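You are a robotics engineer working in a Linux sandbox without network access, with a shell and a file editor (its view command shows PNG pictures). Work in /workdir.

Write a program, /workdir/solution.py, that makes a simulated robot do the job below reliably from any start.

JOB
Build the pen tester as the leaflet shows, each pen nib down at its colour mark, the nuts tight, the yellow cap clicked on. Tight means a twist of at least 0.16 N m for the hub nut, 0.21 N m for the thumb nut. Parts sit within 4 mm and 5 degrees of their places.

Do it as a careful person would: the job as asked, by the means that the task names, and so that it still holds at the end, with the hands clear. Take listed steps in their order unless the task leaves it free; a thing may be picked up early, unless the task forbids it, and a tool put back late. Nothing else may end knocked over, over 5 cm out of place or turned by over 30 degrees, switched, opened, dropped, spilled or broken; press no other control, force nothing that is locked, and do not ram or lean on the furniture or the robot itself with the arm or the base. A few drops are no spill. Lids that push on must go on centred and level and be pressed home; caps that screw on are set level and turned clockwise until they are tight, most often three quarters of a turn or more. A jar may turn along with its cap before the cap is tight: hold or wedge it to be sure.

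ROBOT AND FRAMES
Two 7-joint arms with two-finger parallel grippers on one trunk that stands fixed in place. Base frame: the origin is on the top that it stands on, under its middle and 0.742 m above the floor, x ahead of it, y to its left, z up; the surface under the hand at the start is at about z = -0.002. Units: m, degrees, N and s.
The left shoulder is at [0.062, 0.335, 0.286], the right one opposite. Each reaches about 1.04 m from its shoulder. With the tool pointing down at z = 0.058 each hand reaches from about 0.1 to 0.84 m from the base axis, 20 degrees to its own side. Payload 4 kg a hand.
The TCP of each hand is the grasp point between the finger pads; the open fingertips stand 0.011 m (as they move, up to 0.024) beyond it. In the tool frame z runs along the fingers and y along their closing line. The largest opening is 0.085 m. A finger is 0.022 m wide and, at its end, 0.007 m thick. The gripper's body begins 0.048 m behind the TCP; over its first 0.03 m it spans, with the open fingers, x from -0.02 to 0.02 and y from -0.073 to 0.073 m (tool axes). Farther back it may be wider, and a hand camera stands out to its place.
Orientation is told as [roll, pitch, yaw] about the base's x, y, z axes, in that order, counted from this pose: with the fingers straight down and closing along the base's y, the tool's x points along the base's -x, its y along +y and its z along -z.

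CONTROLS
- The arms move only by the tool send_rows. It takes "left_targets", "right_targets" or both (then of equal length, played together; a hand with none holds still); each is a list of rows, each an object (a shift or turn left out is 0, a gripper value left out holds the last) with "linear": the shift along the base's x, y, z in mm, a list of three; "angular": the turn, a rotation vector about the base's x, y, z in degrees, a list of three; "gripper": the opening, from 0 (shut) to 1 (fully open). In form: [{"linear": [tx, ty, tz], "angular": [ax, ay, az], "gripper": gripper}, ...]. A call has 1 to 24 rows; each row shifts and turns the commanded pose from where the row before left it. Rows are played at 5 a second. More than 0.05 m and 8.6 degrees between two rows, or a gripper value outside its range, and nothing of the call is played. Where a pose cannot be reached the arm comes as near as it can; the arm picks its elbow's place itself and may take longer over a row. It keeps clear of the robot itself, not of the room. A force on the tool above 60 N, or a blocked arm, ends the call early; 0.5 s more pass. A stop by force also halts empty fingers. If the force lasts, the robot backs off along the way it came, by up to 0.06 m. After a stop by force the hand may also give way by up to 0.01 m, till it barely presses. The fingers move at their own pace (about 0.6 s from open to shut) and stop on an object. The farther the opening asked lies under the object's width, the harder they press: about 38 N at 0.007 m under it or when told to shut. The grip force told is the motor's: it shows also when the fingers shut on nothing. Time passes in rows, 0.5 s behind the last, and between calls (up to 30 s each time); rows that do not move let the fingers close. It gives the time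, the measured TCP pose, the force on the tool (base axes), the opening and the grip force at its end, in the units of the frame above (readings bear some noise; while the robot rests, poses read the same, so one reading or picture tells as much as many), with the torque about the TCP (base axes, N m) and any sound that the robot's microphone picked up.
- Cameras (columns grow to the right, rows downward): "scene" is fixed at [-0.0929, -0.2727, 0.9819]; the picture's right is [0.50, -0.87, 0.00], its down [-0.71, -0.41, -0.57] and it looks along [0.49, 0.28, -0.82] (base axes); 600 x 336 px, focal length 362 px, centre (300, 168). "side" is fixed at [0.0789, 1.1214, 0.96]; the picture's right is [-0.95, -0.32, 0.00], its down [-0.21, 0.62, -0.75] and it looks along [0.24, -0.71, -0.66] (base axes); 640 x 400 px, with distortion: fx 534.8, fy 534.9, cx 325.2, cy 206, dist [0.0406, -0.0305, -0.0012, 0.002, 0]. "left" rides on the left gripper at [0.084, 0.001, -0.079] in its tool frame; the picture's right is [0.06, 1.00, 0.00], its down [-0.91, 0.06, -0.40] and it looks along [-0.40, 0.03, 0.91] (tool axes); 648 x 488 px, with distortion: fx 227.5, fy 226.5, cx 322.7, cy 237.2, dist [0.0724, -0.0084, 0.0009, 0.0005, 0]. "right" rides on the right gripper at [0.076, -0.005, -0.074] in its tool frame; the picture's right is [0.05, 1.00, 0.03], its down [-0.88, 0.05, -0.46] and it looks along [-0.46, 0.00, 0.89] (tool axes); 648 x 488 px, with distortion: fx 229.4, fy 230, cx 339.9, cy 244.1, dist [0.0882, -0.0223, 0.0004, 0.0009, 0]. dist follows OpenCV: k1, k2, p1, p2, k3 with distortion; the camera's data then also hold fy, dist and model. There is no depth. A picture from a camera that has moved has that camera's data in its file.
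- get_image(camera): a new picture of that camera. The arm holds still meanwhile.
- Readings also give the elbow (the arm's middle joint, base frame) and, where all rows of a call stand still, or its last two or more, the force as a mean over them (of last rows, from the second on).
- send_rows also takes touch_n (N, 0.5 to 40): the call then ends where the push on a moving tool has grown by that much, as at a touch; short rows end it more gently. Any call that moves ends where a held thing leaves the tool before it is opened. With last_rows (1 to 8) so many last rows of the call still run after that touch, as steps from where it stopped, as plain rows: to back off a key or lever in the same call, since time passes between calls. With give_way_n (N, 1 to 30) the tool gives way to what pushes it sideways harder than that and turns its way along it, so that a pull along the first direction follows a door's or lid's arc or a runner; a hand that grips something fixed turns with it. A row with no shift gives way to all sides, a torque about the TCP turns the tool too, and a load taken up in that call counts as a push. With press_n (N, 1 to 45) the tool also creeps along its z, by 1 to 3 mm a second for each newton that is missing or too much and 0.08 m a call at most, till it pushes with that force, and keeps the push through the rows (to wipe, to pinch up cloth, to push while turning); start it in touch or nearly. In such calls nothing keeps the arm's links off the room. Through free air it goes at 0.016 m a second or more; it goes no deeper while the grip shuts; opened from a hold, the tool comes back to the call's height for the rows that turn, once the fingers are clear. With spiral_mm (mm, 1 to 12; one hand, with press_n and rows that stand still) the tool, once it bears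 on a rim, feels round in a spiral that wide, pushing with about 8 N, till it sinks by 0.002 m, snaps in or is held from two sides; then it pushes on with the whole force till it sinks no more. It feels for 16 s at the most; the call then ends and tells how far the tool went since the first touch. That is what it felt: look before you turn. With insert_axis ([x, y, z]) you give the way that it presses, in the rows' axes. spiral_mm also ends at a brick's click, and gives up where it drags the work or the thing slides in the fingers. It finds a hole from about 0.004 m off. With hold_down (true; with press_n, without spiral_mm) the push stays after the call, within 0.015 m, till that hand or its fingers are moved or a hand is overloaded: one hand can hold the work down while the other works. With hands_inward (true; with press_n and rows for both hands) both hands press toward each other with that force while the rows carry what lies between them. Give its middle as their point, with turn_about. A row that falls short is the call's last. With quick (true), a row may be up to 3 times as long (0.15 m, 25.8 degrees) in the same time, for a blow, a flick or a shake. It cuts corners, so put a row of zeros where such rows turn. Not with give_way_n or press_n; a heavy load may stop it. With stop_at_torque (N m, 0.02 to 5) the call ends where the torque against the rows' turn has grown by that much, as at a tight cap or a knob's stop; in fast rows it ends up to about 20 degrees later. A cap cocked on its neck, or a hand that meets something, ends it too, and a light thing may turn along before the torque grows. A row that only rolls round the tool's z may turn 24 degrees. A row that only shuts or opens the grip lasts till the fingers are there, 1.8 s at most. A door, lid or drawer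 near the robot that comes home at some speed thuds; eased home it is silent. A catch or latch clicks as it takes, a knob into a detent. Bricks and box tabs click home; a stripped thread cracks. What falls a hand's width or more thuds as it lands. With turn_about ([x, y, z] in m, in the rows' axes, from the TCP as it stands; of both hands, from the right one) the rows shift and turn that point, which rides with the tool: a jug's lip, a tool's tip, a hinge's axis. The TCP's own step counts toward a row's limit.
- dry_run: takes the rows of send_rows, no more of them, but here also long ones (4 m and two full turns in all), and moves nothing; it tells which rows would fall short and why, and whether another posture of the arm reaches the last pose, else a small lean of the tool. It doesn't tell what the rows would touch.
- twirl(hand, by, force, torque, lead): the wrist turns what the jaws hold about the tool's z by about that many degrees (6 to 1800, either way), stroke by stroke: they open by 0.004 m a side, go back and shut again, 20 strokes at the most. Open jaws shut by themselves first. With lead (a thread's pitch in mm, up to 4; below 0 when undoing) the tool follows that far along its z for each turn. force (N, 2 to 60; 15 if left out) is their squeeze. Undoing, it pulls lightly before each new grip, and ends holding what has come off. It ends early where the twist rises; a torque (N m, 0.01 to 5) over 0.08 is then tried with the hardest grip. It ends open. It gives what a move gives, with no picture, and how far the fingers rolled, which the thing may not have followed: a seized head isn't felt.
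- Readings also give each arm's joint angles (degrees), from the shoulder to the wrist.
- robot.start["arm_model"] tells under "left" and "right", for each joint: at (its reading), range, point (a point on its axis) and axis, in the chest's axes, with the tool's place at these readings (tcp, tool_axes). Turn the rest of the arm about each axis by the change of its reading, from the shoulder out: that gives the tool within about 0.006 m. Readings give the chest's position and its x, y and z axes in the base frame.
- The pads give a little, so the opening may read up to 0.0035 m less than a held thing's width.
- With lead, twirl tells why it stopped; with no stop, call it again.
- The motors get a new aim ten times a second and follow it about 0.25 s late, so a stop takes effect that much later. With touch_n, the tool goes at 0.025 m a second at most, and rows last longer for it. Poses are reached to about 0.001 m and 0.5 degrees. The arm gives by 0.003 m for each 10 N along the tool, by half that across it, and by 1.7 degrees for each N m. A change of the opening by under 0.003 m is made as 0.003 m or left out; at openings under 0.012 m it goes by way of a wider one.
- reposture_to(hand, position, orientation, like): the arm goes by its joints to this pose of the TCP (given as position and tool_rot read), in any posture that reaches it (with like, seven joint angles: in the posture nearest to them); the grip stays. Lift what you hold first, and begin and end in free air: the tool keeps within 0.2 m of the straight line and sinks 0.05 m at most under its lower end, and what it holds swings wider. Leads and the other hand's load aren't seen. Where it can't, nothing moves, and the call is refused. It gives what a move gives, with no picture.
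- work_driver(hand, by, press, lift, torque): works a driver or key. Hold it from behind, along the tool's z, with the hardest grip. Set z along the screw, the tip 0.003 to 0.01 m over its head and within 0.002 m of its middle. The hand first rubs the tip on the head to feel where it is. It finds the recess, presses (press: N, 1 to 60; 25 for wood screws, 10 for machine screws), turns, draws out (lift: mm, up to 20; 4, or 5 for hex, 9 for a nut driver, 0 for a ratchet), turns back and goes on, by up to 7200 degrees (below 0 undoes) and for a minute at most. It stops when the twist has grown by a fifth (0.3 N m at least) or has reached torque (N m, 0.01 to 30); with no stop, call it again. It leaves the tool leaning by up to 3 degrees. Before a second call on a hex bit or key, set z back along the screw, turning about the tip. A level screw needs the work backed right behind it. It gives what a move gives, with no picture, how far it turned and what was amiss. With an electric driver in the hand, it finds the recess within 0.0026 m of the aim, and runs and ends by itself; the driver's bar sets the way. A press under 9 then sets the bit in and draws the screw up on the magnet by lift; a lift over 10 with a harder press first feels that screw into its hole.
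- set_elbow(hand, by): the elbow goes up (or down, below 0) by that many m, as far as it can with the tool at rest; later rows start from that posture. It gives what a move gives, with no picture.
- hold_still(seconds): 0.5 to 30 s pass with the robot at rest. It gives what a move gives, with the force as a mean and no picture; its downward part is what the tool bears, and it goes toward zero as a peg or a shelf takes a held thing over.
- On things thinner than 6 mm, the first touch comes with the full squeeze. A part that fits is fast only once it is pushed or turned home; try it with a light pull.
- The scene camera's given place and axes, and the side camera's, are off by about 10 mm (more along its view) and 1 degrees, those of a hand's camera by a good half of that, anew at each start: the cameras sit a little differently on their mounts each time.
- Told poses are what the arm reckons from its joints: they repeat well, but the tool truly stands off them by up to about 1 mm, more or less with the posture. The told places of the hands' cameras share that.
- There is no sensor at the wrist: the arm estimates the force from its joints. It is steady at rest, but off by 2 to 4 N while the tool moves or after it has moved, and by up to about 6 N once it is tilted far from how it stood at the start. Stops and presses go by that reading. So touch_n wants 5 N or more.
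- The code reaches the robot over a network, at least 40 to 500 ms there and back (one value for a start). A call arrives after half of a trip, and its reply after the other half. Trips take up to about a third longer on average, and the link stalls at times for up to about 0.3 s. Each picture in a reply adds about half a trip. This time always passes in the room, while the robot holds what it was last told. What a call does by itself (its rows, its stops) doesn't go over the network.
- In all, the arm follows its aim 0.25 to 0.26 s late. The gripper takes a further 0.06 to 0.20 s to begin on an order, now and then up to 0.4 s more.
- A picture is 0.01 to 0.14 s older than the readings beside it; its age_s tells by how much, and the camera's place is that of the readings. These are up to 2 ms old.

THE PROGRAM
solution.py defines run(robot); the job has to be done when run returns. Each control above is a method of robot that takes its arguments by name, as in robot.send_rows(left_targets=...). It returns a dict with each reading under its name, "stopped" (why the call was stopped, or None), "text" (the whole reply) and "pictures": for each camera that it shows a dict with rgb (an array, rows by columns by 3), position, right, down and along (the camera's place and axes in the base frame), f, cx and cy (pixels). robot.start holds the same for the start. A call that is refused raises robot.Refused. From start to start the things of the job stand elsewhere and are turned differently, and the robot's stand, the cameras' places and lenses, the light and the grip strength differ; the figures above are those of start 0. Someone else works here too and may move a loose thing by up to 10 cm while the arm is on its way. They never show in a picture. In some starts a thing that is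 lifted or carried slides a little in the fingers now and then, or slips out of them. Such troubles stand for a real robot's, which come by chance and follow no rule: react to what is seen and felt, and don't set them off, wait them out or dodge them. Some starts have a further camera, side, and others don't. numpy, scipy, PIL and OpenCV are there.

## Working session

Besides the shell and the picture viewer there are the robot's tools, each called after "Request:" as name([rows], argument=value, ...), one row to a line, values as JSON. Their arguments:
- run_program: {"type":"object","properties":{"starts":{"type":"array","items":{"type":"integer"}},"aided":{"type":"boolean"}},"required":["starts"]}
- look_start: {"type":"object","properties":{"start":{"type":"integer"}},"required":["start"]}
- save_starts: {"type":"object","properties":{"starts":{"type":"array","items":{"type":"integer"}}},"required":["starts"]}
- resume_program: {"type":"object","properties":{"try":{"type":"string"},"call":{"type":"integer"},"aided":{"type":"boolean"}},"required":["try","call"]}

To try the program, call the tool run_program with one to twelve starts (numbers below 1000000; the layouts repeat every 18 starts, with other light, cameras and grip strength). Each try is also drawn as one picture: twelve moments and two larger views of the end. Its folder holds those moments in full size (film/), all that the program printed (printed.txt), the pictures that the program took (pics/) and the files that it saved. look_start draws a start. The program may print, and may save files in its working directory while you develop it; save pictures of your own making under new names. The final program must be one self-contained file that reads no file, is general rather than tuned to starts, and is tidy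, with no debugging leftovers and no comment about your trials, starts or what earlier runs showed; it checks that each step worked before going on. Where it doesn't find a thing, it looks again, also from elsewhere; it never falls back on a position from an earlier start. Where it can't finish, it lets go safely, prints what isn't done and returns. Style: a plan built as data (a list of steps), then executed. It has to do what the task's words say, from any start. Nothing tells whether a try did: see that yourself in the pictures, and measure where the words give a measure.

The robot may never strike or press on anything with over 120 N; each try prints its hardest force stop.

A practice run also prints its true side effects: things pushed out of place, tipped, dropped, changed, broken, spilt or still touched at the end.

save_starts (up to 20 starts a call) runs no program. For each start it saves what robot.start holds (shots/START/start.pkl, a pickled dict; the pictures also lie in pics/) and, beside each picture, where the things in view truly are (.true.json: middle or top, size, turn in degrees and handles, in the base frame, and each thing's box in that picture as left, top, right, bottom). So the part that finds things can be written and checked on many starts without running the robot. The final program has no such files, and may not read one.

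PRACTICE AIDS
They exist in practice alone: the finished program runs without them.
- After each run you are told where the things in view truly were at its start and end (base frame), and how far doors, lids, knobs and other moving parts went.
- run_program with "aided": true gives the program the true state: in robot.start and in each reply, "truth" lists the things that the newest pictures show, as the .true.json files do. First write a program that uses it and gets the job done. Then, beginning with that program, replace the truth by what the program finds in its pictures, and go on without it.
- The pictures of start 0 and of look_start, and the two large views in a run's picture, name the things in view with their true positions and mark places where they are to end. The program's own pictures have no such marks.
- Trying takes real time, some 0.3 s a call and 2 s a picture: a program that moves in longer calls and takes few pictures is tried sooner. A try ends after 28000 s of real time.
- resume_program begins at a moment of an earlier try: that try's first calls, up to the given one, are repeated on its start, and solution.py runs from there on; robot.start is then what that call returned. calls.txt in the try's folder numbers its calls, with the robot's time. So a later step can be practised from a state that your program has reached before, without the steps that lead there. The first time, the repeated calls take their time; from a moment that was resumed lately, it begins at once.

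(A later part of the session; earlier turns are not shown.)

```bash
cd /workdir && wc -l src/*.py && cat src/00_head.py src/10_geometry.py
```

```text
   75 src/00_head.py
  165 src/10_geometry.py
  280 src/20_vision.py
  226 src/30_arm.py
  241 src/35_part.py
  183 src/40_bench.py
   78 src/45_search.py
  140 src/50_crew.py
  152 src/55_handling.py
  211 src/60_builder.py
   41 src/70_plan.py
   66 src/dev.py
 1858 total
"""Build the write-out pen tester with a two-armed robot."""
import contextlib
import functools
import itertools
import math
from collections import namedtuple

import cv2
import numpy as np
from scipy import fft
from scipy.optimize import least_squares
from scipy.spatial.transform import Rotation

UP = np.array([0.0, 0.0, 1.0])

# ---------------------------------------------------------------------------
# The kit, in metres at its nominal size; the true size is measured on the base.
# ---------------------------------------------------------------------------

# body: (radius, depth of its lower end) for each round section from the top down;
# top, bottom: radii of the circles seen on those faces; grip: how far down the fingers go;
# seat: the height of its top over the base once it is fitted; proud: how much higher it rests at first.
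Kind = namedtuple("Kind", "body top bottom colour grip seat proud", defaults=(0.0, 0.0, 0.0))
KINDS = {
    "bearing": Kind(((0.018, 0.012),), (0.018, 0.0061), (0.018, 0.0061), "pale", 0.0095, 0.012),
    "wheel": Kind(((0.020, 0.026),), (0.0151, 0.0054), (0.0151, 0.0054), "black", 0.018, 0.026),
    "plate": Kind(((0.016, 0.0185), (0.090, 0.024)), (0.0157, 0.0059), (0.090,), "pale", 0.015, 0.036),
    "cap": Kind(((0.009, 0.016),), (0.0078,), (0.009, 0.0045), "yellow", 0.011, 0.0432, 0.0018),
    "hub nut": Kind(((0.0158, 0.014),), (0.0157, 0.005), (0.0157, 0.005), "orange", 0.0105, 0.050, 0.0065),
    "pillar": Kind(((0.012, 0.075),), (0.0119, 0.0061), (0.0119, 0.0061), "pale", 0.026, 0.075),
    "bridge": Kind(((0.022, 0.012),), (), (), "pale", 0.0095, 0.087),
    "thumb nut": Kind(((0.0148, 0.014),), (0.0146, 0.005), (0.0146, 0.005), "black", 0.0105, 0.101, 0.0065),
    "bush": Kind(((0.015, 0.010), (0.011, 0.034)), (0.0146, 0.009), (0.0105, 0.0085), "pale", 0.008, 0.097),
    "pen": Kind(((0.0079, 0.112), (0.004, 0.138)), (0.0072,), (0.001,), "pale", 0.026, 0.156),
    "weight": Kind(((0.014, 0.024),), (0.0131,), (0.014, 0.009), "yellow", 0.018, 0.163),
    "shaft": Kind(((0.004, 0.008),), (0.0029,), (), "pale"),
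    "stud": Kind(((0.004, 0.0155),), (0.0029,), (), "pale"),
    "hole": Kind(((0.0119, 0.002),), (0.0119,), (), "pale"),
}
# Further circles that show from above: (radius, depth).
LEDGES = {"plate": ((0.090, 0.0185),), "pen": ((0.0079, 0.0053),), "shaft": ((0.004, 0.0012),),
          "stud": ((0.004, 0.0012), (0.005, 0.0155))}
PEN_COLOURS = ("green", "blue", "red")
BASE_SIZE = np.array([0.2987, 0.1987, 0.035])
# Pins on the base, whose y runs toward the leaflet: x, y and the tip's height over the base.
PINS = {"spindle": (0.0, 0.0, 0.0487), "shaft": (0.0862, -0.0698, 0.0359),
        "left stud": (-0.125, 0.0, 0.1003), "right stud": (0.125, 0.0, 0.1003)}
RACK_HALVES = ((0.088, 0.023, 0.052), (0.112, 0.012, 0.007))
RACK_FLOOR = 0.0045
THREAD_PITCH = 0.00125
TIGHT_TORQUE = {"hub nut": 0.16, "thumb nut": 0.21}
AMPLE_TORQUE = 0.42
BRIDGE_LENGTH = 0.286
BRIDGE_HOLES = ((-0.125, 0.0059), (-0.078, 0.0119), (-0.040, 0.0119), (0.059, 0.0119), (0.125, 0.0059))

# The robot (m, degrees).
SIDE = {"left": 1.0, "right": -1.0}
SHOULDER = {hand: np.array([0.06, 0.33 * side, 0.2856]) for hand, side in SIDE.items()}
UPPER_ARM, FOREARM, WRIST_TO_TCP, KNUCKLE = 0.4208, 0.3143, 0.3095, 0.0571
JOINT_LOW = np.array([-165, -120, -90, 22, -88, -112, -168])
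JOINT_HIGH = np.array([165, 120, 90, 143, 88, 114, 168])
FULL_OPENING = 0.085
TOOL_DOWN = np.diag([-1.0, 1.0, -1.0])
CAMERA = np.array([0.08, 0.0, -0.077])
PAD = 0.011
TRAVEL_GAP = 0.025
APPROACH = 0.04
HOVER = 0.012
PLAY = 0.014

TONES = np.array([[1 / 3, 1, 0.5], [1 / 3, -1, 0.5], [1 / 3, 0, -1]], np.float32)
# Brightness, redness and yellowness against the table.
COLOURS = {"pale": (-0.1, -0.04, -0.12), "black": (-1.0, -0.03, -0.12), "yellow": (-0.4, 0.12, 0.45),
           "orange": (-0.4, 0.55, 0.3), "red": (-0.5, 0.75, 0.2), "green": (-0.55, -0.5, 0.0),
           "blue": (-0.45, -0.17, -0.85), "teal": (-0.6, -0.3, -0.45)}
# ---------------------------------------------------------------------------
# Geometry. A pose is [x, y, z, yaw, tilt]: the TCP's place, the hand's turn
# about the vertical and its lean about the closing line (camera up if > 0).
# ---------------------------------------------------------------------------

def unit(v):
    return v / np.maximum(np.linalg.norm(v, axis=-1, keepdims=True), 1e-12)


def wrap(degrees):
    return (degrees + 180.0) % 360.0 - 180.0


def heading(degrees):
    a = np.radians(degrees)
    return np.stack([np.cos(a), np.sin(a), np.zeros_like(a)], -1)


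def bearing(v):
    return np.degrees(np.arctan2(v[..., 1], v[..., 0]))


def turned(yaw, tilt=0.0):
    return Rotation.from_euler("ZY", [yaw, tilt], degrees=True).as_matrix()


def tool_axes(poses):
    ahead, tilt = heading(poses[..., 3]), np.radians(poses[..., 4:5])
    return np.stack([np.sin(tilt) * UP - np.cos(tilt) * ahead, heading(poses[..., 3] + 90),
                     -np.cos(tilt) * UP - np.sin(tilt) * ahead], -1)


def pose_for(point, in_tool, yaw, tilt=0.0):
    """The pose(s) that bring a point of the tool frame to a point of the room."""
    yaw, tilt = np.broadcast_arrays(np.asarray(yaw, float), np.asarray(tilt, float))
    poses = np.stack([0 * yaw, 0 * yaw, 0 * yaw, yaw, tilt], -1)
    poses[..., :3] = point - np.einsum("...ij,...j->...i", tool_axes(poses), in_tool)
    return poses


def shifted(poses, by):
    poses = np.array(poses, float)
    poses[..., :3] += by
    return poses


def backed(poses, by):
    """The pose(s) drawn back along the fingers."""
    return shifted(poses, -by * tool_axes(poses)[..., 2])


def tip_depth(opening):
    """How far the fingertips stand beyond the TCP at this opening."""
    return 0.0245 - KNUCKLE + math.sqrt(KNUCKLE ** 2 - (opening / 2 - 0.0055) ** 2)


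def posture(hand, poses):
    """Elbow-up joint angles, elbow and wrist places, and degrees left to the joints' ends."""
    axes = tool_axes(poses)
    wrist = poses[..., :3] - WRIST_TO_TCP * axes[..., 2]
    reach = wrist - SHOULDER[hand]
    cosine = ((reach ** 2).sum(-1) - UPPER_ARM ** 2 - FOREARM ** 2) / (2 * UPPER_ARM * FOREARM)
    q4 = np.arccos(np.clip(cosine, -1, 1))
    q2 = (np.arctan2(np.hypot(reach[..., 0], reach[..., 1]), reach[..., 2])
          - np.arctan2(FOREARM * np.sin(q4), UPPER_ARM + FOREARM * np.cos(q4)))
    out, across = heading(bearing(reach)), heading(bearing(reach) + 90)
    elbow = SHOULDER[hand] + UPPER_ARM * (np.sin(q2)[..., None] * out + np.cos(q2)[..., None] * UP)
    along = unit(wrist - elbow)
    m = np.stack([np.cross(across, along), across, along], -2) @ axes
    flip = np.where(m[..., 0, 2] < 0, -1.0, 1.0)
    q5 = SIDE[hand] * np.arctan2(flip * m[..., 1, 2], flip * m[..., 0, 2])
    q6 = flip * np.arccos(np.clip(m[..., 2, 2], -1, 1))
    q7 = SIDE[hand] * np.arctan2(-flip * m[..., 2, 1], flip * m[..., 2, 0])
    q1 = -SIDE[hand] * np.radians(bearing(reach))
    q = np.degrees(np.stack([q1, q2, 0 * q2, q4, q5, q6, q7], -1))
    return q, elbow, wrist, np.minimum(q - JOINT_LOW, JOINT_HIGH - q).min(-1)


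def hand_balls(opening):
    """Balls [x, y, z, radius] in the tool frame that fill the gripper, its camera and the wrist."""
    opening = min(opening, FULL_OPENING)
    inner, tip = opening / 2, tip_depth(opening)
    half = [(x, inner + 0.0035, tip - 0.0035, 0.0037) for x in (-0.008, -0.003, 0.003, 0.008)]
    half += [(x, inner + 0.0063, tip - back, 0.0066)
             for x in (-0.0055, 0.0055) for back in (0.011, 0.020, 0.029, 0.038)]
    for x in (-0.006, 0.006):
        half += [(x, inner + 0.021, tip - 0.050, 0.011), (1.7 * x, inner + 0.004, tip - 0.052, 0.010)]
    half += [(0, inner / 2 + 0.040, tip - 0.072, 0.015), (0, 0.056, tip - 0.093, 0.016),
             (0, 0.018, -0.069, 0.021), (-0.044, 0.008, -0.097, 0.017), (0.060, 0.028, -0.152, 0.023)]
    middle = [(0, 0, -back, 0.042) for back in (0.12, 0.16, 0.20, 0.25)]
    middle += [(0, 0, -0.305, 0.056), (0.081, 0, -0.099, 0.026), (0.055, 0, -0.116, 0.012)]
    return np.array(half + [(x, -y, z, r) for x, y, z, r in half] + middle)


def arm_balls(hand, poses, balls):
    """Centres (pose, ball, 3) and radii of the tool's balls and of the arm's links."""
    poses = np.atleast_2d(poses)
    _, elbow, wrist, _ = posture(hand, poses)
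    along = np.linspace(0, 0.24, 5)[:, None]
    centres = [poses[:, None, :3] + balls[:, :3] @ tool_axes(poses).transpose(0, 2, 1)]
    centres += [elbow[:, None] + along * unit(end - elbow)[:, None] for end in (wrist, SHOULDER[hand])]
    return np.concatenate(centres, 1), np.concatenate([balls[:, 3], np.tile(np.linspace(0.1, 0.058, 5), 2)])


def swayed_balls(hand, pose, joints, balls):
    """Centres and radii of the tool's balls while the joints go from these angles to the pose's elbow-up ones."""
    side = SIDE[hand]
    q = np.linspace(joints, posture(hand, pose)[0], 21) * [-side, 1, side, 1, side, 1, side]
    upper = Rotation.from_euler("ZY", q[:, :2], degrees=True)
    fore = upper * Rotation.from_euler("ZY", q[:, 2:4], degrees=True)
    tool = fore * Rotation.from_euler("ZYZ", q[:, 4:] + [0, 0, 180], degrees=True)
    path = upper.apply(UPPER_ARM * UP) + fore.apply(FOREARM * UP) + tool.apply(WRIST_TO_TCP * UP)
    path += pose[:3] - np.linspace(path[0], path[-1], len(path))
    return path[:, None] + balls[:, :3] @ tool.inv().as_matrix(), balls[:, 3]


class Solid:
    """A box whose upright edges are rounded by `radius`; with no width it is a cylinder."""

    def __init__(self, centre, half, radius=0.0, axes=None):
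        self.centre, self.half, self.radius = np.array(centre, float), np.array(half, float), radius
        self.axes = np.eye(3) if axes is None else axes

    @classmethod
    def rod(cls, a, b, radius):
        a, b = np.array(a, float), np.array(b, float)
        axes = turned(bearing(b - a), math.degrees(math.acos(np.clip(unit(b - a)[2], -1, 1))))
        return cls((a + b) / 2, (0, 0, np.linalg.norm(b - a) / 2), radius, axes)

    def distance(self, points):
        q = np.abs((points - self.centre) @ self.axes) - self.half
        side = (np.hypot(np.maximum(q[..., 0], 0), np.maximum(q[..., 1], 0))
                + np.minimum(np.maximum(q[..., 0], q[..., 1]), 0) - self.radius)
        return (np.hypot(np.maximum(side, 0), np.maximum(q[..., 2], 0))
                + np.minimum(np.maximum(side, q[..., 2]), 0))

    @property
    def ceiling(self):
        return self.centre[2] + np.abs(self.axes[2]) @ self.half + self.radius * np.hypot(*self.axes[2, :2])


def clearance(centres, radii, solids, far=0.08):
    """The least gap between each row of balls and the solids, `far` at the most."""
    gap = np.full(centres.shape[:-2], far)
    flat = centres.reshape(-1, *centres.shape[-2:])
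    middle = flat.mean(0)
    spread = np.linalg.norm(flat - middle, axis=-1).max(0) + radii
    for solid in solids:
        near = solid.distance(middle) - spread < far
        if near.any():
            gap = np.minimum(gap, (solid.distance(centres[..., near, :]) - radii[near]).min(-1))
    return gap


def stand_solids():
    """The robot's own fixed parts: the mast and the two arms' feet."""
    solids = [Solid.rod((0, 0, -0.01), (0, 0, 0.05), 0.054), Solid.rod((0, 0, 0.05), (0, 0, 0.09), 0.046),
              Solid((-0.02, 0, 0.103), (0.087, 0.025, 0.019), 0.006),
              Solid.rod((0, 0, 0.1), (-0.15, 0, 0.73), 0.02), Solid.rod((-0.13, 0, 0.73), (-0.13, 0, 1.1), 0.09)]
    for x, y, z in SHOULDER.values():
        solids += [Solid.rod((x, y, 0), (x, y, z + 0.05), 0.052), Solid((x, y, 0), (0.053, 0.053, 0.004)),
                   Solid((x - 0.04, y, 0.06), (0.025, 0.03, 0.06))]
    return solids
```

```bash
cd /workdir && cat src/30_arm.py src/35_part.py
```

```text
# ---------------------------------------------------------------------------
# Moving one arm
# ---------------------------------------------------------------------------

class Setback(Exception):
    """An action did not work; the step may be tried again."""


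def straight(a, b, step=0.015, turn=6.0):
    """Poses on the straight way from a (left out) to b."""
    way = np.array(b, float) - a
    way[3] = wrap(way[3])
    count = max(1, math.ceil(max(np.linalg.norm(way[:3]) / step, np.linalg.norm(way[3:]) / turn)))
    return a + np.linspace(0, 1, count + 1)[1:, None] * way


def to_polar(hand, pose):
    """A pose as seen from the shoulder: bearing, radius, height, the wrist's twist and tilt."""
    out = pose[:3] - SHOULDER[hand]
    twist = wrap(pose[3] - bearing(out) - 180)
    joint = -SIDE[hand] * posture(hand, pose)[0][6]
    return np.array([bearing(out), np.hypot(*out[:2]), pose[2], joint + wrap(twist - joint), pose[4]])


def from_polar(hand, polar):
    poses = np.array(polar, float)
    poses[..., 3] = wrap(poses[..., 3] + poses[..., 0] + 180)
    poses[..., :2] = (SHOULDER[hand] + poses[..., 1:2] * heading(poses[..., 0]))[..., :2]
    return poses


def swing(hand, stops, fineness=1):
    """Poses through the given polar stops, close enough together to be played as rows."""
    poses = []
    for a, b in itertools.pairwise(np.array(stops, float)):
        way = b - a
        length = math.hypot(math.radians(way[0]) * max(a[1], b[1]), way[1], way[2])
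        turn = max(math.hypot(way[0] + way[3], way[4]), abs(way[0]), abs(way[3]))
        count = max(not poses, math.ceil(fineness * max(length / 0.035, turn / 8.0) - 1e-6))
        poses.append(from_polar(hand, a + np.linspace(0, 1, count + 1)[1:, None] * way))
    return np.concatenate(poses)


class Way:
    """The search for a route of one arm from one pose to another."""

    SPAN = np.array([40, 0.2, 0.2, 90, 25])

    def __init__(self, hand, start, goal, balls, solids):
        self.hand, self.balls, self.solids, self.ends = hand, balls, solids, np.array([start, goal])
        self.first, self.last = to_polar(hand, start), to_polar(hand, goal)
        self.end_gaps = clearance(*arm_balls(hand, self.ends, balls), solids)
        self.least_slack = min(0.0, posture(hand, self.ends)[3].min()) - 1.0

    def clear(self, stops, share):
        """Whether the stops can be passed with that share of the travel gap, or less near a tight end."""
        poses = swing(self.hand, stops, 3)
        if posture(self.hand, poses)[3].min() < self.least_slack:
            return False
        away = np.linalg.norm((poses[:, None] - self.ends)[..., :3], axis=-1)
        near_ends = self.end_gaps - (1 - 0.8 * share) * np.abs(self.end_gaps) + 0.1 * share * away - 0.0005
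        gaps = clearance(*arm_balls(self.hand, poses, self.balls), self.solids, TRAVEL_GAP)
        return (gaps >= np.minimum(share * TRAVEL_GAP, near_ends.min(1))).all()

    def plain(self, lowest):
        """The lowest clear route that goes up, across at `lowest` or higher, and down."""
        for share, height in itertools.product((1.0, 0.5), np.arange(lowest, max(0.47, lowest + 0.01), 0.03)):
            up, over = (np.array([*p[:2], max(p[2], height), *p[3:]]) for p in (self.first, self.last))
            vias = [[], [[*up[:3], *over[3:]]], [[*over[:3], *up[3:]]]]
            vias += [[[p[0], radius, *p[2:4], 0] for p in (up, over)] for radius in (0.3, 0.42) if share < 1]
            for via in vias:
                if self.clear(stops := [self.first, up, *via, over, self.last], share):
                    return swing(self.hand, stops)
        return None

    def winding(self):
        """A route out of tight corners, from two random trees that grow toward each other."""
        rng, trees = np.random.default_rng(0), ([[self.first]], [[self.last]])

        def nearest(tree, stop):
            return tree[np.linalg.norm(([path[-1] for path in tree] - stop) / self.SPAN, axis=1).argmin()]

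        for side in 800 * (0, 1):
            aim = rng.uniform(np.minimum(self.first, self.last) - self.SPAN,
                              np.maximum(self.first, self.last) + self.SPAN)
            path = nearest(trees[side], aim)
            stop = path[-1] + self.SPAN * unit((aim - path[-1]) / self.SPAN * (rng.random(5) < 0.6)) * rng.uniform(0.05, 0.6)
            if self.clear([path[-1], stop], 0.5):
                trees[side].append([*path, stop])
                rest = nearest(trees[1 - side], stop)
                if self.clear([stop, rest[-1]], 0.5):
                    return swing(self.hand, self.shortened([*path, stop, *rest[::-1]][::1 - 2 * side]))
        return None

    def shortened(self, stops):
        if len(stops) < 3:
            return stops
        skip = next((n for n in range(len(stops) - 1, 1, -1) if self.clear([stops[0], stops[n]], 0.5)), 1)
        return [stops[0], *self.shortened(stops[skip:])]


class Arm:
    """One arm. `pose` is where it was last told to be, `held` the part in its fingers, in the tool frame."""

    def __init__(self, robot, hand):
        self.robot, self.hand, self.reply = robot, hand, robot.start
        self.camera_fix, self.table_tone = np.zeros(6), np.zeros(3, np.float32)
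        self.held, self.heard = None, []
        self.resync()

    def read(self, name):
        return np.array(self.reply[f"{self.hand}_{name}"], float)

    @property
    def position(self):
        return self.read("position")

    @property
    def axes(self):
        return Rotation.from_euler("xyz", self.read("tool_rot"), degrees=True).as_matrix() @ TOOL_DOWN

    @property
    def opening(self):
        return float(self.read("grip_width"))

    def balls(self):
        return np.concatenate([hand_balls(self.opening), *([self.held.balls()] if self.held else [])])

    def to_room(self, part):
        return part.put(self.position + self.axes @ part.top, self.axes @ part.axes)

    def to_tool(self, part):
        return part.put((part.top - self.position) @ self.axes, self.axes.T @ part.axes)

    def spans(self, width):
        """Whether the fingers stand as they do on a part of that width."""
        return -0.0045 < self.opening - width < 0.003

    def resync(self):
        """Take the measured pose for the commanded one, as after a call that stopped by itself."""
        _, tilt, yaw = self.read("tool_rot")
        self.pose, self.aim_axes = np.array([*self.position, yaw, tilt]), self.axes

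    def call(self, name, **arguments):
        try:
            self.reply = getattr(self.robot, name)(**arguments)
        except self.robot.Refused as refusal:
            raise Setback(f"{name} was refused: {refusal}") from None
        self.heard.append(str(self.reply.get("heard")))
        if self.held and self.opening < self.held.width - 0.005:
            self.resync()
            raise Setback(f"the {self.held.kind} slipped out of the fingers")

    def send(self, rows, **options):
        self.call("send_rows", **{f"{self.hand}_targets": rows}, **options)

    def rows_to(self, poses):
        """Rows in whole tenths of a millimetre, which is as finely as the robot takes them."""
        places = (1000 * np.concatenate([self.pose[None, :3], poses[:, :3]])).round(1)
        rows, aim = [], Rotation.from_matrix(self.aim_axes)
        for shift, axes in zip(np.diff(places, axis=0), tool_axes(poses)):
            turn = (Rotation.from_matrix(axes) * aim.inv()).as_rotvec(degrees=True).round(2)
            aim = Rotation.from_rotvec(turn, degrees=True) * aim
            rows.append({"linear": shift.round(1).tolist(), "angular": turn.tolist()})
        return rows

    def play(self, poses, opening=None, **options):
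        """Go through the poses. False if the arm was stopped or fell short."""
        for first in range(0, len(poses), 24):
            part = poses[first:first + 24]
            rows = self.rows_to(part)
            if opening is not None and first == 0:
                rows[0]["gripper"] = min(1.0, opening / FULL_OPENING)
            self.send(rows, **options)
            if not self.arrived(part[-1]):
                return False
        return True

    def arrived(self, pose):
        if self.reply["stopped"] or np.linalg.norm(self.position - pose[:3]) > 0.006:
            self.resync()
            return False
        self.pose, self.aim_axes = pose.copy(), tool_axes(pose)
        return True

    def line(self, pose, step=0.015, **options):
        return self.play(straight(self.pose, pose, step), **options)

    def set_opening(self, opening):
        self.send([{"gripper": min(1.0, opening / FULL_OPENING)}])

    def press(self, force, **options):
        self.send([{}] * 5, press_n=force, insert_axis=[0.0, 0.0, -1.0], **options)
        self.resync()

    def let_go(self, width):
        self.held = None
        self.set_opening(max(self.opening + 0.004, width + 0.01))
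        self.line(backed(self.pose, APPROACH), 0.01)

    def raise_elbow(self, solids):
        """Turning the hand swings the elbow out. Put it back up if the hand has room to sway meanwhile."""
        (joints, _, _, slack), now = posture(self.hand, self.pose), self.read("joint angles")
        if (slack > 0 and np.abs(joints - now).max() > 30
                and clearance(*swayed_balls(self.hand, self.pose, now, self.balls()), solids).min() > 0.015):
            self.call("reposture_to", hand=self.hand, position=self.pose[:3].tolist(), like=joints.tolist(),
                      orientation=[0.0, float(self.pose[4]), float(wrap(self.pose[3]))])
            if not self.arrived(self.pose):
                raise Setback("the arm was stopped on its way")

    def follow(self, route, solids, opening=None):
        """Go along a route in legs so short that the elbow cannot stray far."""
        route = np.array([self.pose, *route])
        turns = np.abs(wrap(np.diff(posture(self.hand, route)[0][:, [0, 6]], axis=0))).sum(1).cumsum()
        legs = math.ceil(turns[-1] / 100 + 1e-6)
        for leg in np.split(route, 1 + np.searchsorted(turns, np.arange(1, legs) * turns[-1] / legs)):
            arrived = self.play(leg, opening)
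            self.raise_elbow(solids)
            if not arrived:
                raise Setback("the arm was stopped on its way")

    def picture(self):
        view = View(self.robot.get_image(camera=self.hand)["pictures"][self.hand], self); view.n = REC.n; return view  # DEV
        return View(self.robot.get_image(camera=self.hand)["pictures"][self.hand], self)


# ---------------------------------------------------------------------------
# Parts
# ---------------------------------------------------------------------------

def colour_is(tones, colour):
    """Which tones are nearer to this colour than to any other."""
    gaps = np.linalg.norm((tones[..., None, :] - np.array(list(COLOURS.values()))) * [0.5, 1, 0.7], axis=-1)
    return gaps.argmin(-1) == list(COLOURS).index(colour)


class Part:
    """A part of the kit. `top` is the middle of its top face and its z axis points out of that face."""

    def __init__(self, name, scale, top, axes=np.eye(3)):
        colour, self.kind = name.split() if name.endswith(" pen") else (None, name)
        self.name, self.scale, self.shape = name, scale, KINDS[self.kind]
        self.top, self.axes = np.array(top, float), np.array(axes, float)
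        self.colour = colour or self.shape.colour
        radii, ends = scale * np.array(self.shape.body).T
        self.sections = list(zip(radii, [0.0, *ends], ends))
        self.radius, self.height = radii[0], ends[-1]
        self.reversible = self.shape.top == self.shape.bottom

    def put(self, top, axes):
        return Part(self.name, self.scale, top, axes)

    def moved(self, shift, turn=(0.0, 0.0, 0.0)):
        return self.put(self.top + shift, cv2.Rodrigues(np.array(turn, float))[0] @ self.axes)

    def flipped(self):
        return self.put(self.below(self.height), self.axes * [1, -1, -1])

    def resting(self, place, yaw, lean):
        """The part resting on a level support, its middle over the place."""
        part = self.put(place, turned(yaw, lean))
        return part.moved(place - [*part.middle[:2], part.lowest])

    def below(self, depth):
        return self.top - depth * self.axes[:, 2]

    @property
    def middle(self):
        return self.below(self.height / 2)

    @property
    def lean(self):
        return math.degrees(math.acos(np.clip(self.axes[2, 2], -1, 1)))

    @property
    def yaw(self):
        return bearing(self.axes[:, 1]) - 90

    @property
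    def lowest(self):
        return min(self.below(depth)[2] - radius * math.sin(math.radians(self.lean))
                   for radius, *depths in self.sections for depth in depths)

    @property
    def lies(self):
        return 30 < self.lean < 150

    @property
    def fallen(self):
        return self.lean > 30

    @property
    def lying_lean(self):
        return 80.0 if self.kind == "bush" else 90.0

    def leans(self, fallen):
        """The leans at which it stands by itself, or lies as well."""
        standing = [] if self.kind == "pen" else [0.0] if self.reversible or self.kind == "plate" else [0.0, 180.0]
        return standing + [self.lying_lean] * (fallen and self.kind not in ("plate", "bridge"))

    def same(self, other):
        return self.kind == other.kind and np.linalg.norm(self.middle - other.middle) < 0.012

    def core(self):
        """Points along its length."""
        half = self.axes[:, 0] * BRIDGE_LENGTH * self.scale / 2 if self.kind == "bridge" else self.top - self.middle
        return np.linspace(self.middle - half, self.middle + half, 60)

    @property
    def width(self):
        """For a part in the tool frame: how far apart it keeps the fingers."""
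        return self.height if abs(self.axes[1, 2]) > 0.7 else 2 * self.radius

    def by_sides(self, slant):
        """The part in the tool frame, gripped so that it is upright when the hand is tilted by `slant`."""
        sine, cosine = math.sin(math.radians(slant)), math.cos(math.radians(slant))
        depth = (self.sections[0][2] / 2 if abs(cosine) < 0.3
                 else self.shape.grip * self.scale - PAD * abs(sine) if cosine > 0 else 0.0025 + PAD * abs(sine))
        past = (min(self.radius - 0.002, 0.013) - PAD * abs(cosine)) * (abs(sine) > 0.3)
        axes = TOOL_DOWN @ turned(0, -slant)
        return self.put(tip_depth(2 * self.radius) * UP + axes @ [past * np.sign(sine), 0, depth], axes)

    def by_ends(self, yaw):
        part = self.put(np.zeros(3), turned(yaw, 90))
        return part.moved((tip_depth(self.height) - 0.3 * self.sections[-1][0]) * UP - part.middle)

    def grips(self):
        """All the ways to hold it."""
        grips = [self.by_sides(slant) for slant in range(-180, 180, 5)]
        if self.kind == "bridge":
            return grips + [grip.put(grip.top, grip.axes * [-1, -1, 1]) for grip in grips]
        return grips + [self.by_ends(yaw) for yaw in (-90, 90) if self.height < FULL_OPENING - 0.003]

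    def hand_poses(self, grip):
        """The poses at which a hand with that grip has the part just here."""
        x, y, z = grip.axes[:, 2]
        slant = math.degrees(math.atan2(x, -z))
        if abs(y) > 0.7:
            turns, tilts = -math.copysign(90, y), np.arange(-30, 31, 5) if self.lies else np.zeros(0)
        elif self.kind == "bridge":
            turns, tilts = np.array([180 * (grip.axes[1, 1] < 0)]), slant
        elif self.lies:
            turns, tilts = np.array([0, 180]), slant + np.array([self.lean, -self.lean])
        else:
            turns, tilts = np.arange(0, 360, 15), slant + self.lean
        return pose_for(self.middle, grip.middle, wrap(self.yaw + turns), wrap(tilts))

    def has_room(self, solids):
        return all(solid.distance(self.middle) > 0.7 * min(self.radius, self.height / 2) for solid in solids)

    def solids(self, margin=0.0):
        if self.kind == "bridge":
            half = np.array([BRIDGE_LENGTH * self.scale / 2, self.radius, self.height / 2])
            return [Solid(self.middle, half + margin, 0, self.axes)]
        return [Solid(self.below((a + b) / 2), (0, 0, (b - a) / 2 + margin), radius + margin, self.axes)
                for radius, a, b in self.sections]

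    def balls(self):
        """Balls [x, y, z, radius] that fill the part."""
        if self.kind == "bridge":
            points = rectangle(self.middle, self.axes, BRIDGE_LENGTH * self.scale, 2 * self.radius - 0.012)[0]
            return np.column_stack([points, np.full(len(points), self.height / 2)])[::3]
        rings = [circle(self.below(depth), ring, self.axes, 3 + int(ring / 0.003))[0]
                 for radius, a, b in self.sections for depth in np.arange(b - 0.003, a, -0.02)
                 for ring in np.linspace(radius - 0.003, 0, 2 + int(radius / 0.04))]
        return np.array([(*point, 0.003) for ring in rings for point in ring])

    def face(self, upper=True):
        """The edges on its top or its bottom face."""
        centre = self.below(0.0 if upper else self.height)
        if self.kind == "bridge":
            holes = [circle(centre + x * self.scale * self.axes[:, 0], radius * self.scale, self.axes, 24)
                     for x, radius in BRIDGE_HOLES]
            return joined([rectangle(centre, self.axes, BRIDGE_LENGTH * self.scale, 2 * self.radius), *holes])
        return joined(circle(centre, radius * self.scale, self.axes, count)
                      for radius, count in zip(self.shape.top if upper else self.shape.bottom, (48, 32)))

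    def sides(self, eye):
        """The edges of its round body: each section's two flanks as seen from the eye, and its rims."""
        edges, axis = [], self.axes[:, 2]
        toward = eye - self.top - axis * ((eye - self.top) @ axis)
        for radius, a, b in self.sections:
            near = min(0.95, radius / max(np.linalg.norm(toward), 1e-6))
            for side in (-1, 1):
                out = radius * (near * unit(toward) + side * math.sqrt(1 - near ** 2) * np.cross(axis, unit(toward)))
                edges.append(segment(self.below(a) + out, self.below(b) + out, 2 + int((b - a) / 0.002)))
            if b < self.height:
                edges.append(circle(self.below(b), radius, self.axes, 32))
        return joined(edges)

    def outline(self, eye, whole):
        """Edges to look for: those of the whole part, or just the clear ones on its upper side."""
        edges = [circle(self.below(depth * self.scale), radius * self.scale, self.axes, 48 + int(500 * radius))
                 for radius, depth in LEDGES.get(self.kind, ())]
        if whole and self.kind not in ("bridge", "plate"):
            edges += [self.face(self.lean >= 90), self.sides(eye)]
        return joined([self.face(self.lean < 90), *edges])

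    def skin(self):
        """Points of its surface that show its colour, and the surface's normals there."""
        radius, _, end = self.sections[0]
        axis, out = self.axes[:, 2], circle(0, 1, self.axes, 16)[0]
        if self.kind == "pen":
            return joined((self.below(share * end) + radius * out, out) for share in (0.08, 0.13, 0.18, 0.23))
        rings = [(self.top + 0.8 * radius * out, axis + 0 * out),
                 (self.below(self.height) + 0.8 * self.sections[-1][0] * out, -axis + 0 * out)]
        return joined(rings * (self.kind != "wheel")
                      + [(self.below(share * end) + radius * out, out) for share in (0.35, 0.65)])

    def tones(self, views, solids=()):
        """The tones of the skin that faces the cameras."""
        points, normals = self.skin()
        return np.concatenate([view.tones(points)[((unit(view.eye - points) * normals).sum(1) > 0.25)
                                                  & view.shows(points) & ~hidden(view.eye, points, solids)]
                               for view in views])

    def in_sight(self, eye, whole, solids=()):
        points, tangents = self.outline(eye, whole)
        free = ~hidden(eye, points, [*solids, *self.solids(-0.0004)])
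        return points[free], tangents[free]

    def spots(self):
        """A few points that have to be in sight for the part to be recognised."""
        return (self.middle + self.skin()[0][::4]) / 2 if self.lies else self.face(self.lean < 90)[0][::4]

    def best_views(self, views, solids=(), count=3):
        """The nearest views that have it in plain sight."""
        spots = self.spots()
        good = (view for view in sorted(views, key=lambda view: np.linalg.norm(view.eye - self.middle))
                if unit(view.eye - self.middle)[2] > 0.4 and view.shows(spots).mean() > 0.6
                and (view.shows(spots) & ~hidden(view.eye, spots, solids)).mean() > 0.6)
        return list(itertools.islice(good, count))

    def nudged(self, views, reach, frame=np.eye(3), whole=None, solids=(), step=0.0007):
        """The part at the shift, within `reach` along each of the frame's axes, that suits the pictures best."""
        ticks = [step * np.arange(-round(far / step), round(far / step) + 1) for far in reach]
        shifts = np.array(list(itertools.product(*ticks))) @ frame.T
        score = -0.06 * np.linalg.norm(shifts, axis=1) / max(reach)
        for view in views:
            points, tangents = self.in_sight(view.eye, self.fallen if whole is None else whole, solids)
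            if len(points) > 8:
                score += view.edge_score(points + shifts[:, None], tangents) / len(views)
        return self.moved(shifts[score.argmax()])

    def fitted(self, views, spread, frame=np.eye(3), whole=None, solids=(), reaches=(3, 2, 1.5, 1)):
        """The part laid onto the pictures' edges; `spread` limits its shifts and turns along the frame's axes."""
        whole = self.fallen if whole is None else whole
        change, _ = fit_outline(
            views, lambda p, eye: self.moved(frame @ p[:3], frame @ p[3:]).outline(eye, whole),
            np.zeros(6), np.maximum(spread, 1e-7), reaches, [*solids, *self.solids(-0.0004)])
        return self.moved(frame @ change[:3], frame @ change[3:])

    def edge_score(self, view, whole, solids=()):
        points, tangents = self.in_sight(view.eye, whole, solids)
        return view.edge_score(points, tangents) if len(points) > 8 else 0.0

    def likeness(self, views, solids=()):
        """How surely the pictures show this part just here and this way up, from about 0 to 1."""
        if not views:
            return 0.0
        shape = np.mean([self.edge_score(view, self.fallen, solids) for view in views])
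        for radius in self.shape.bottom[len(self.shape.top):]:
            bore = circle(self.top, radius * self.scale, self.axes)
            shape -= 0.5 * max(0.0, np.mean([view.edge_score(*bore) * (unit(view.eye - self.top) @ self.axes[:, 2] > 0.3)
                                             for view in views]))
        fitting = colour_is(self.tones(views, solids), self.colour)
        return shape * min(1.0, (2 * fitting.sum() + 1) / (len(fitting) + 1))
```

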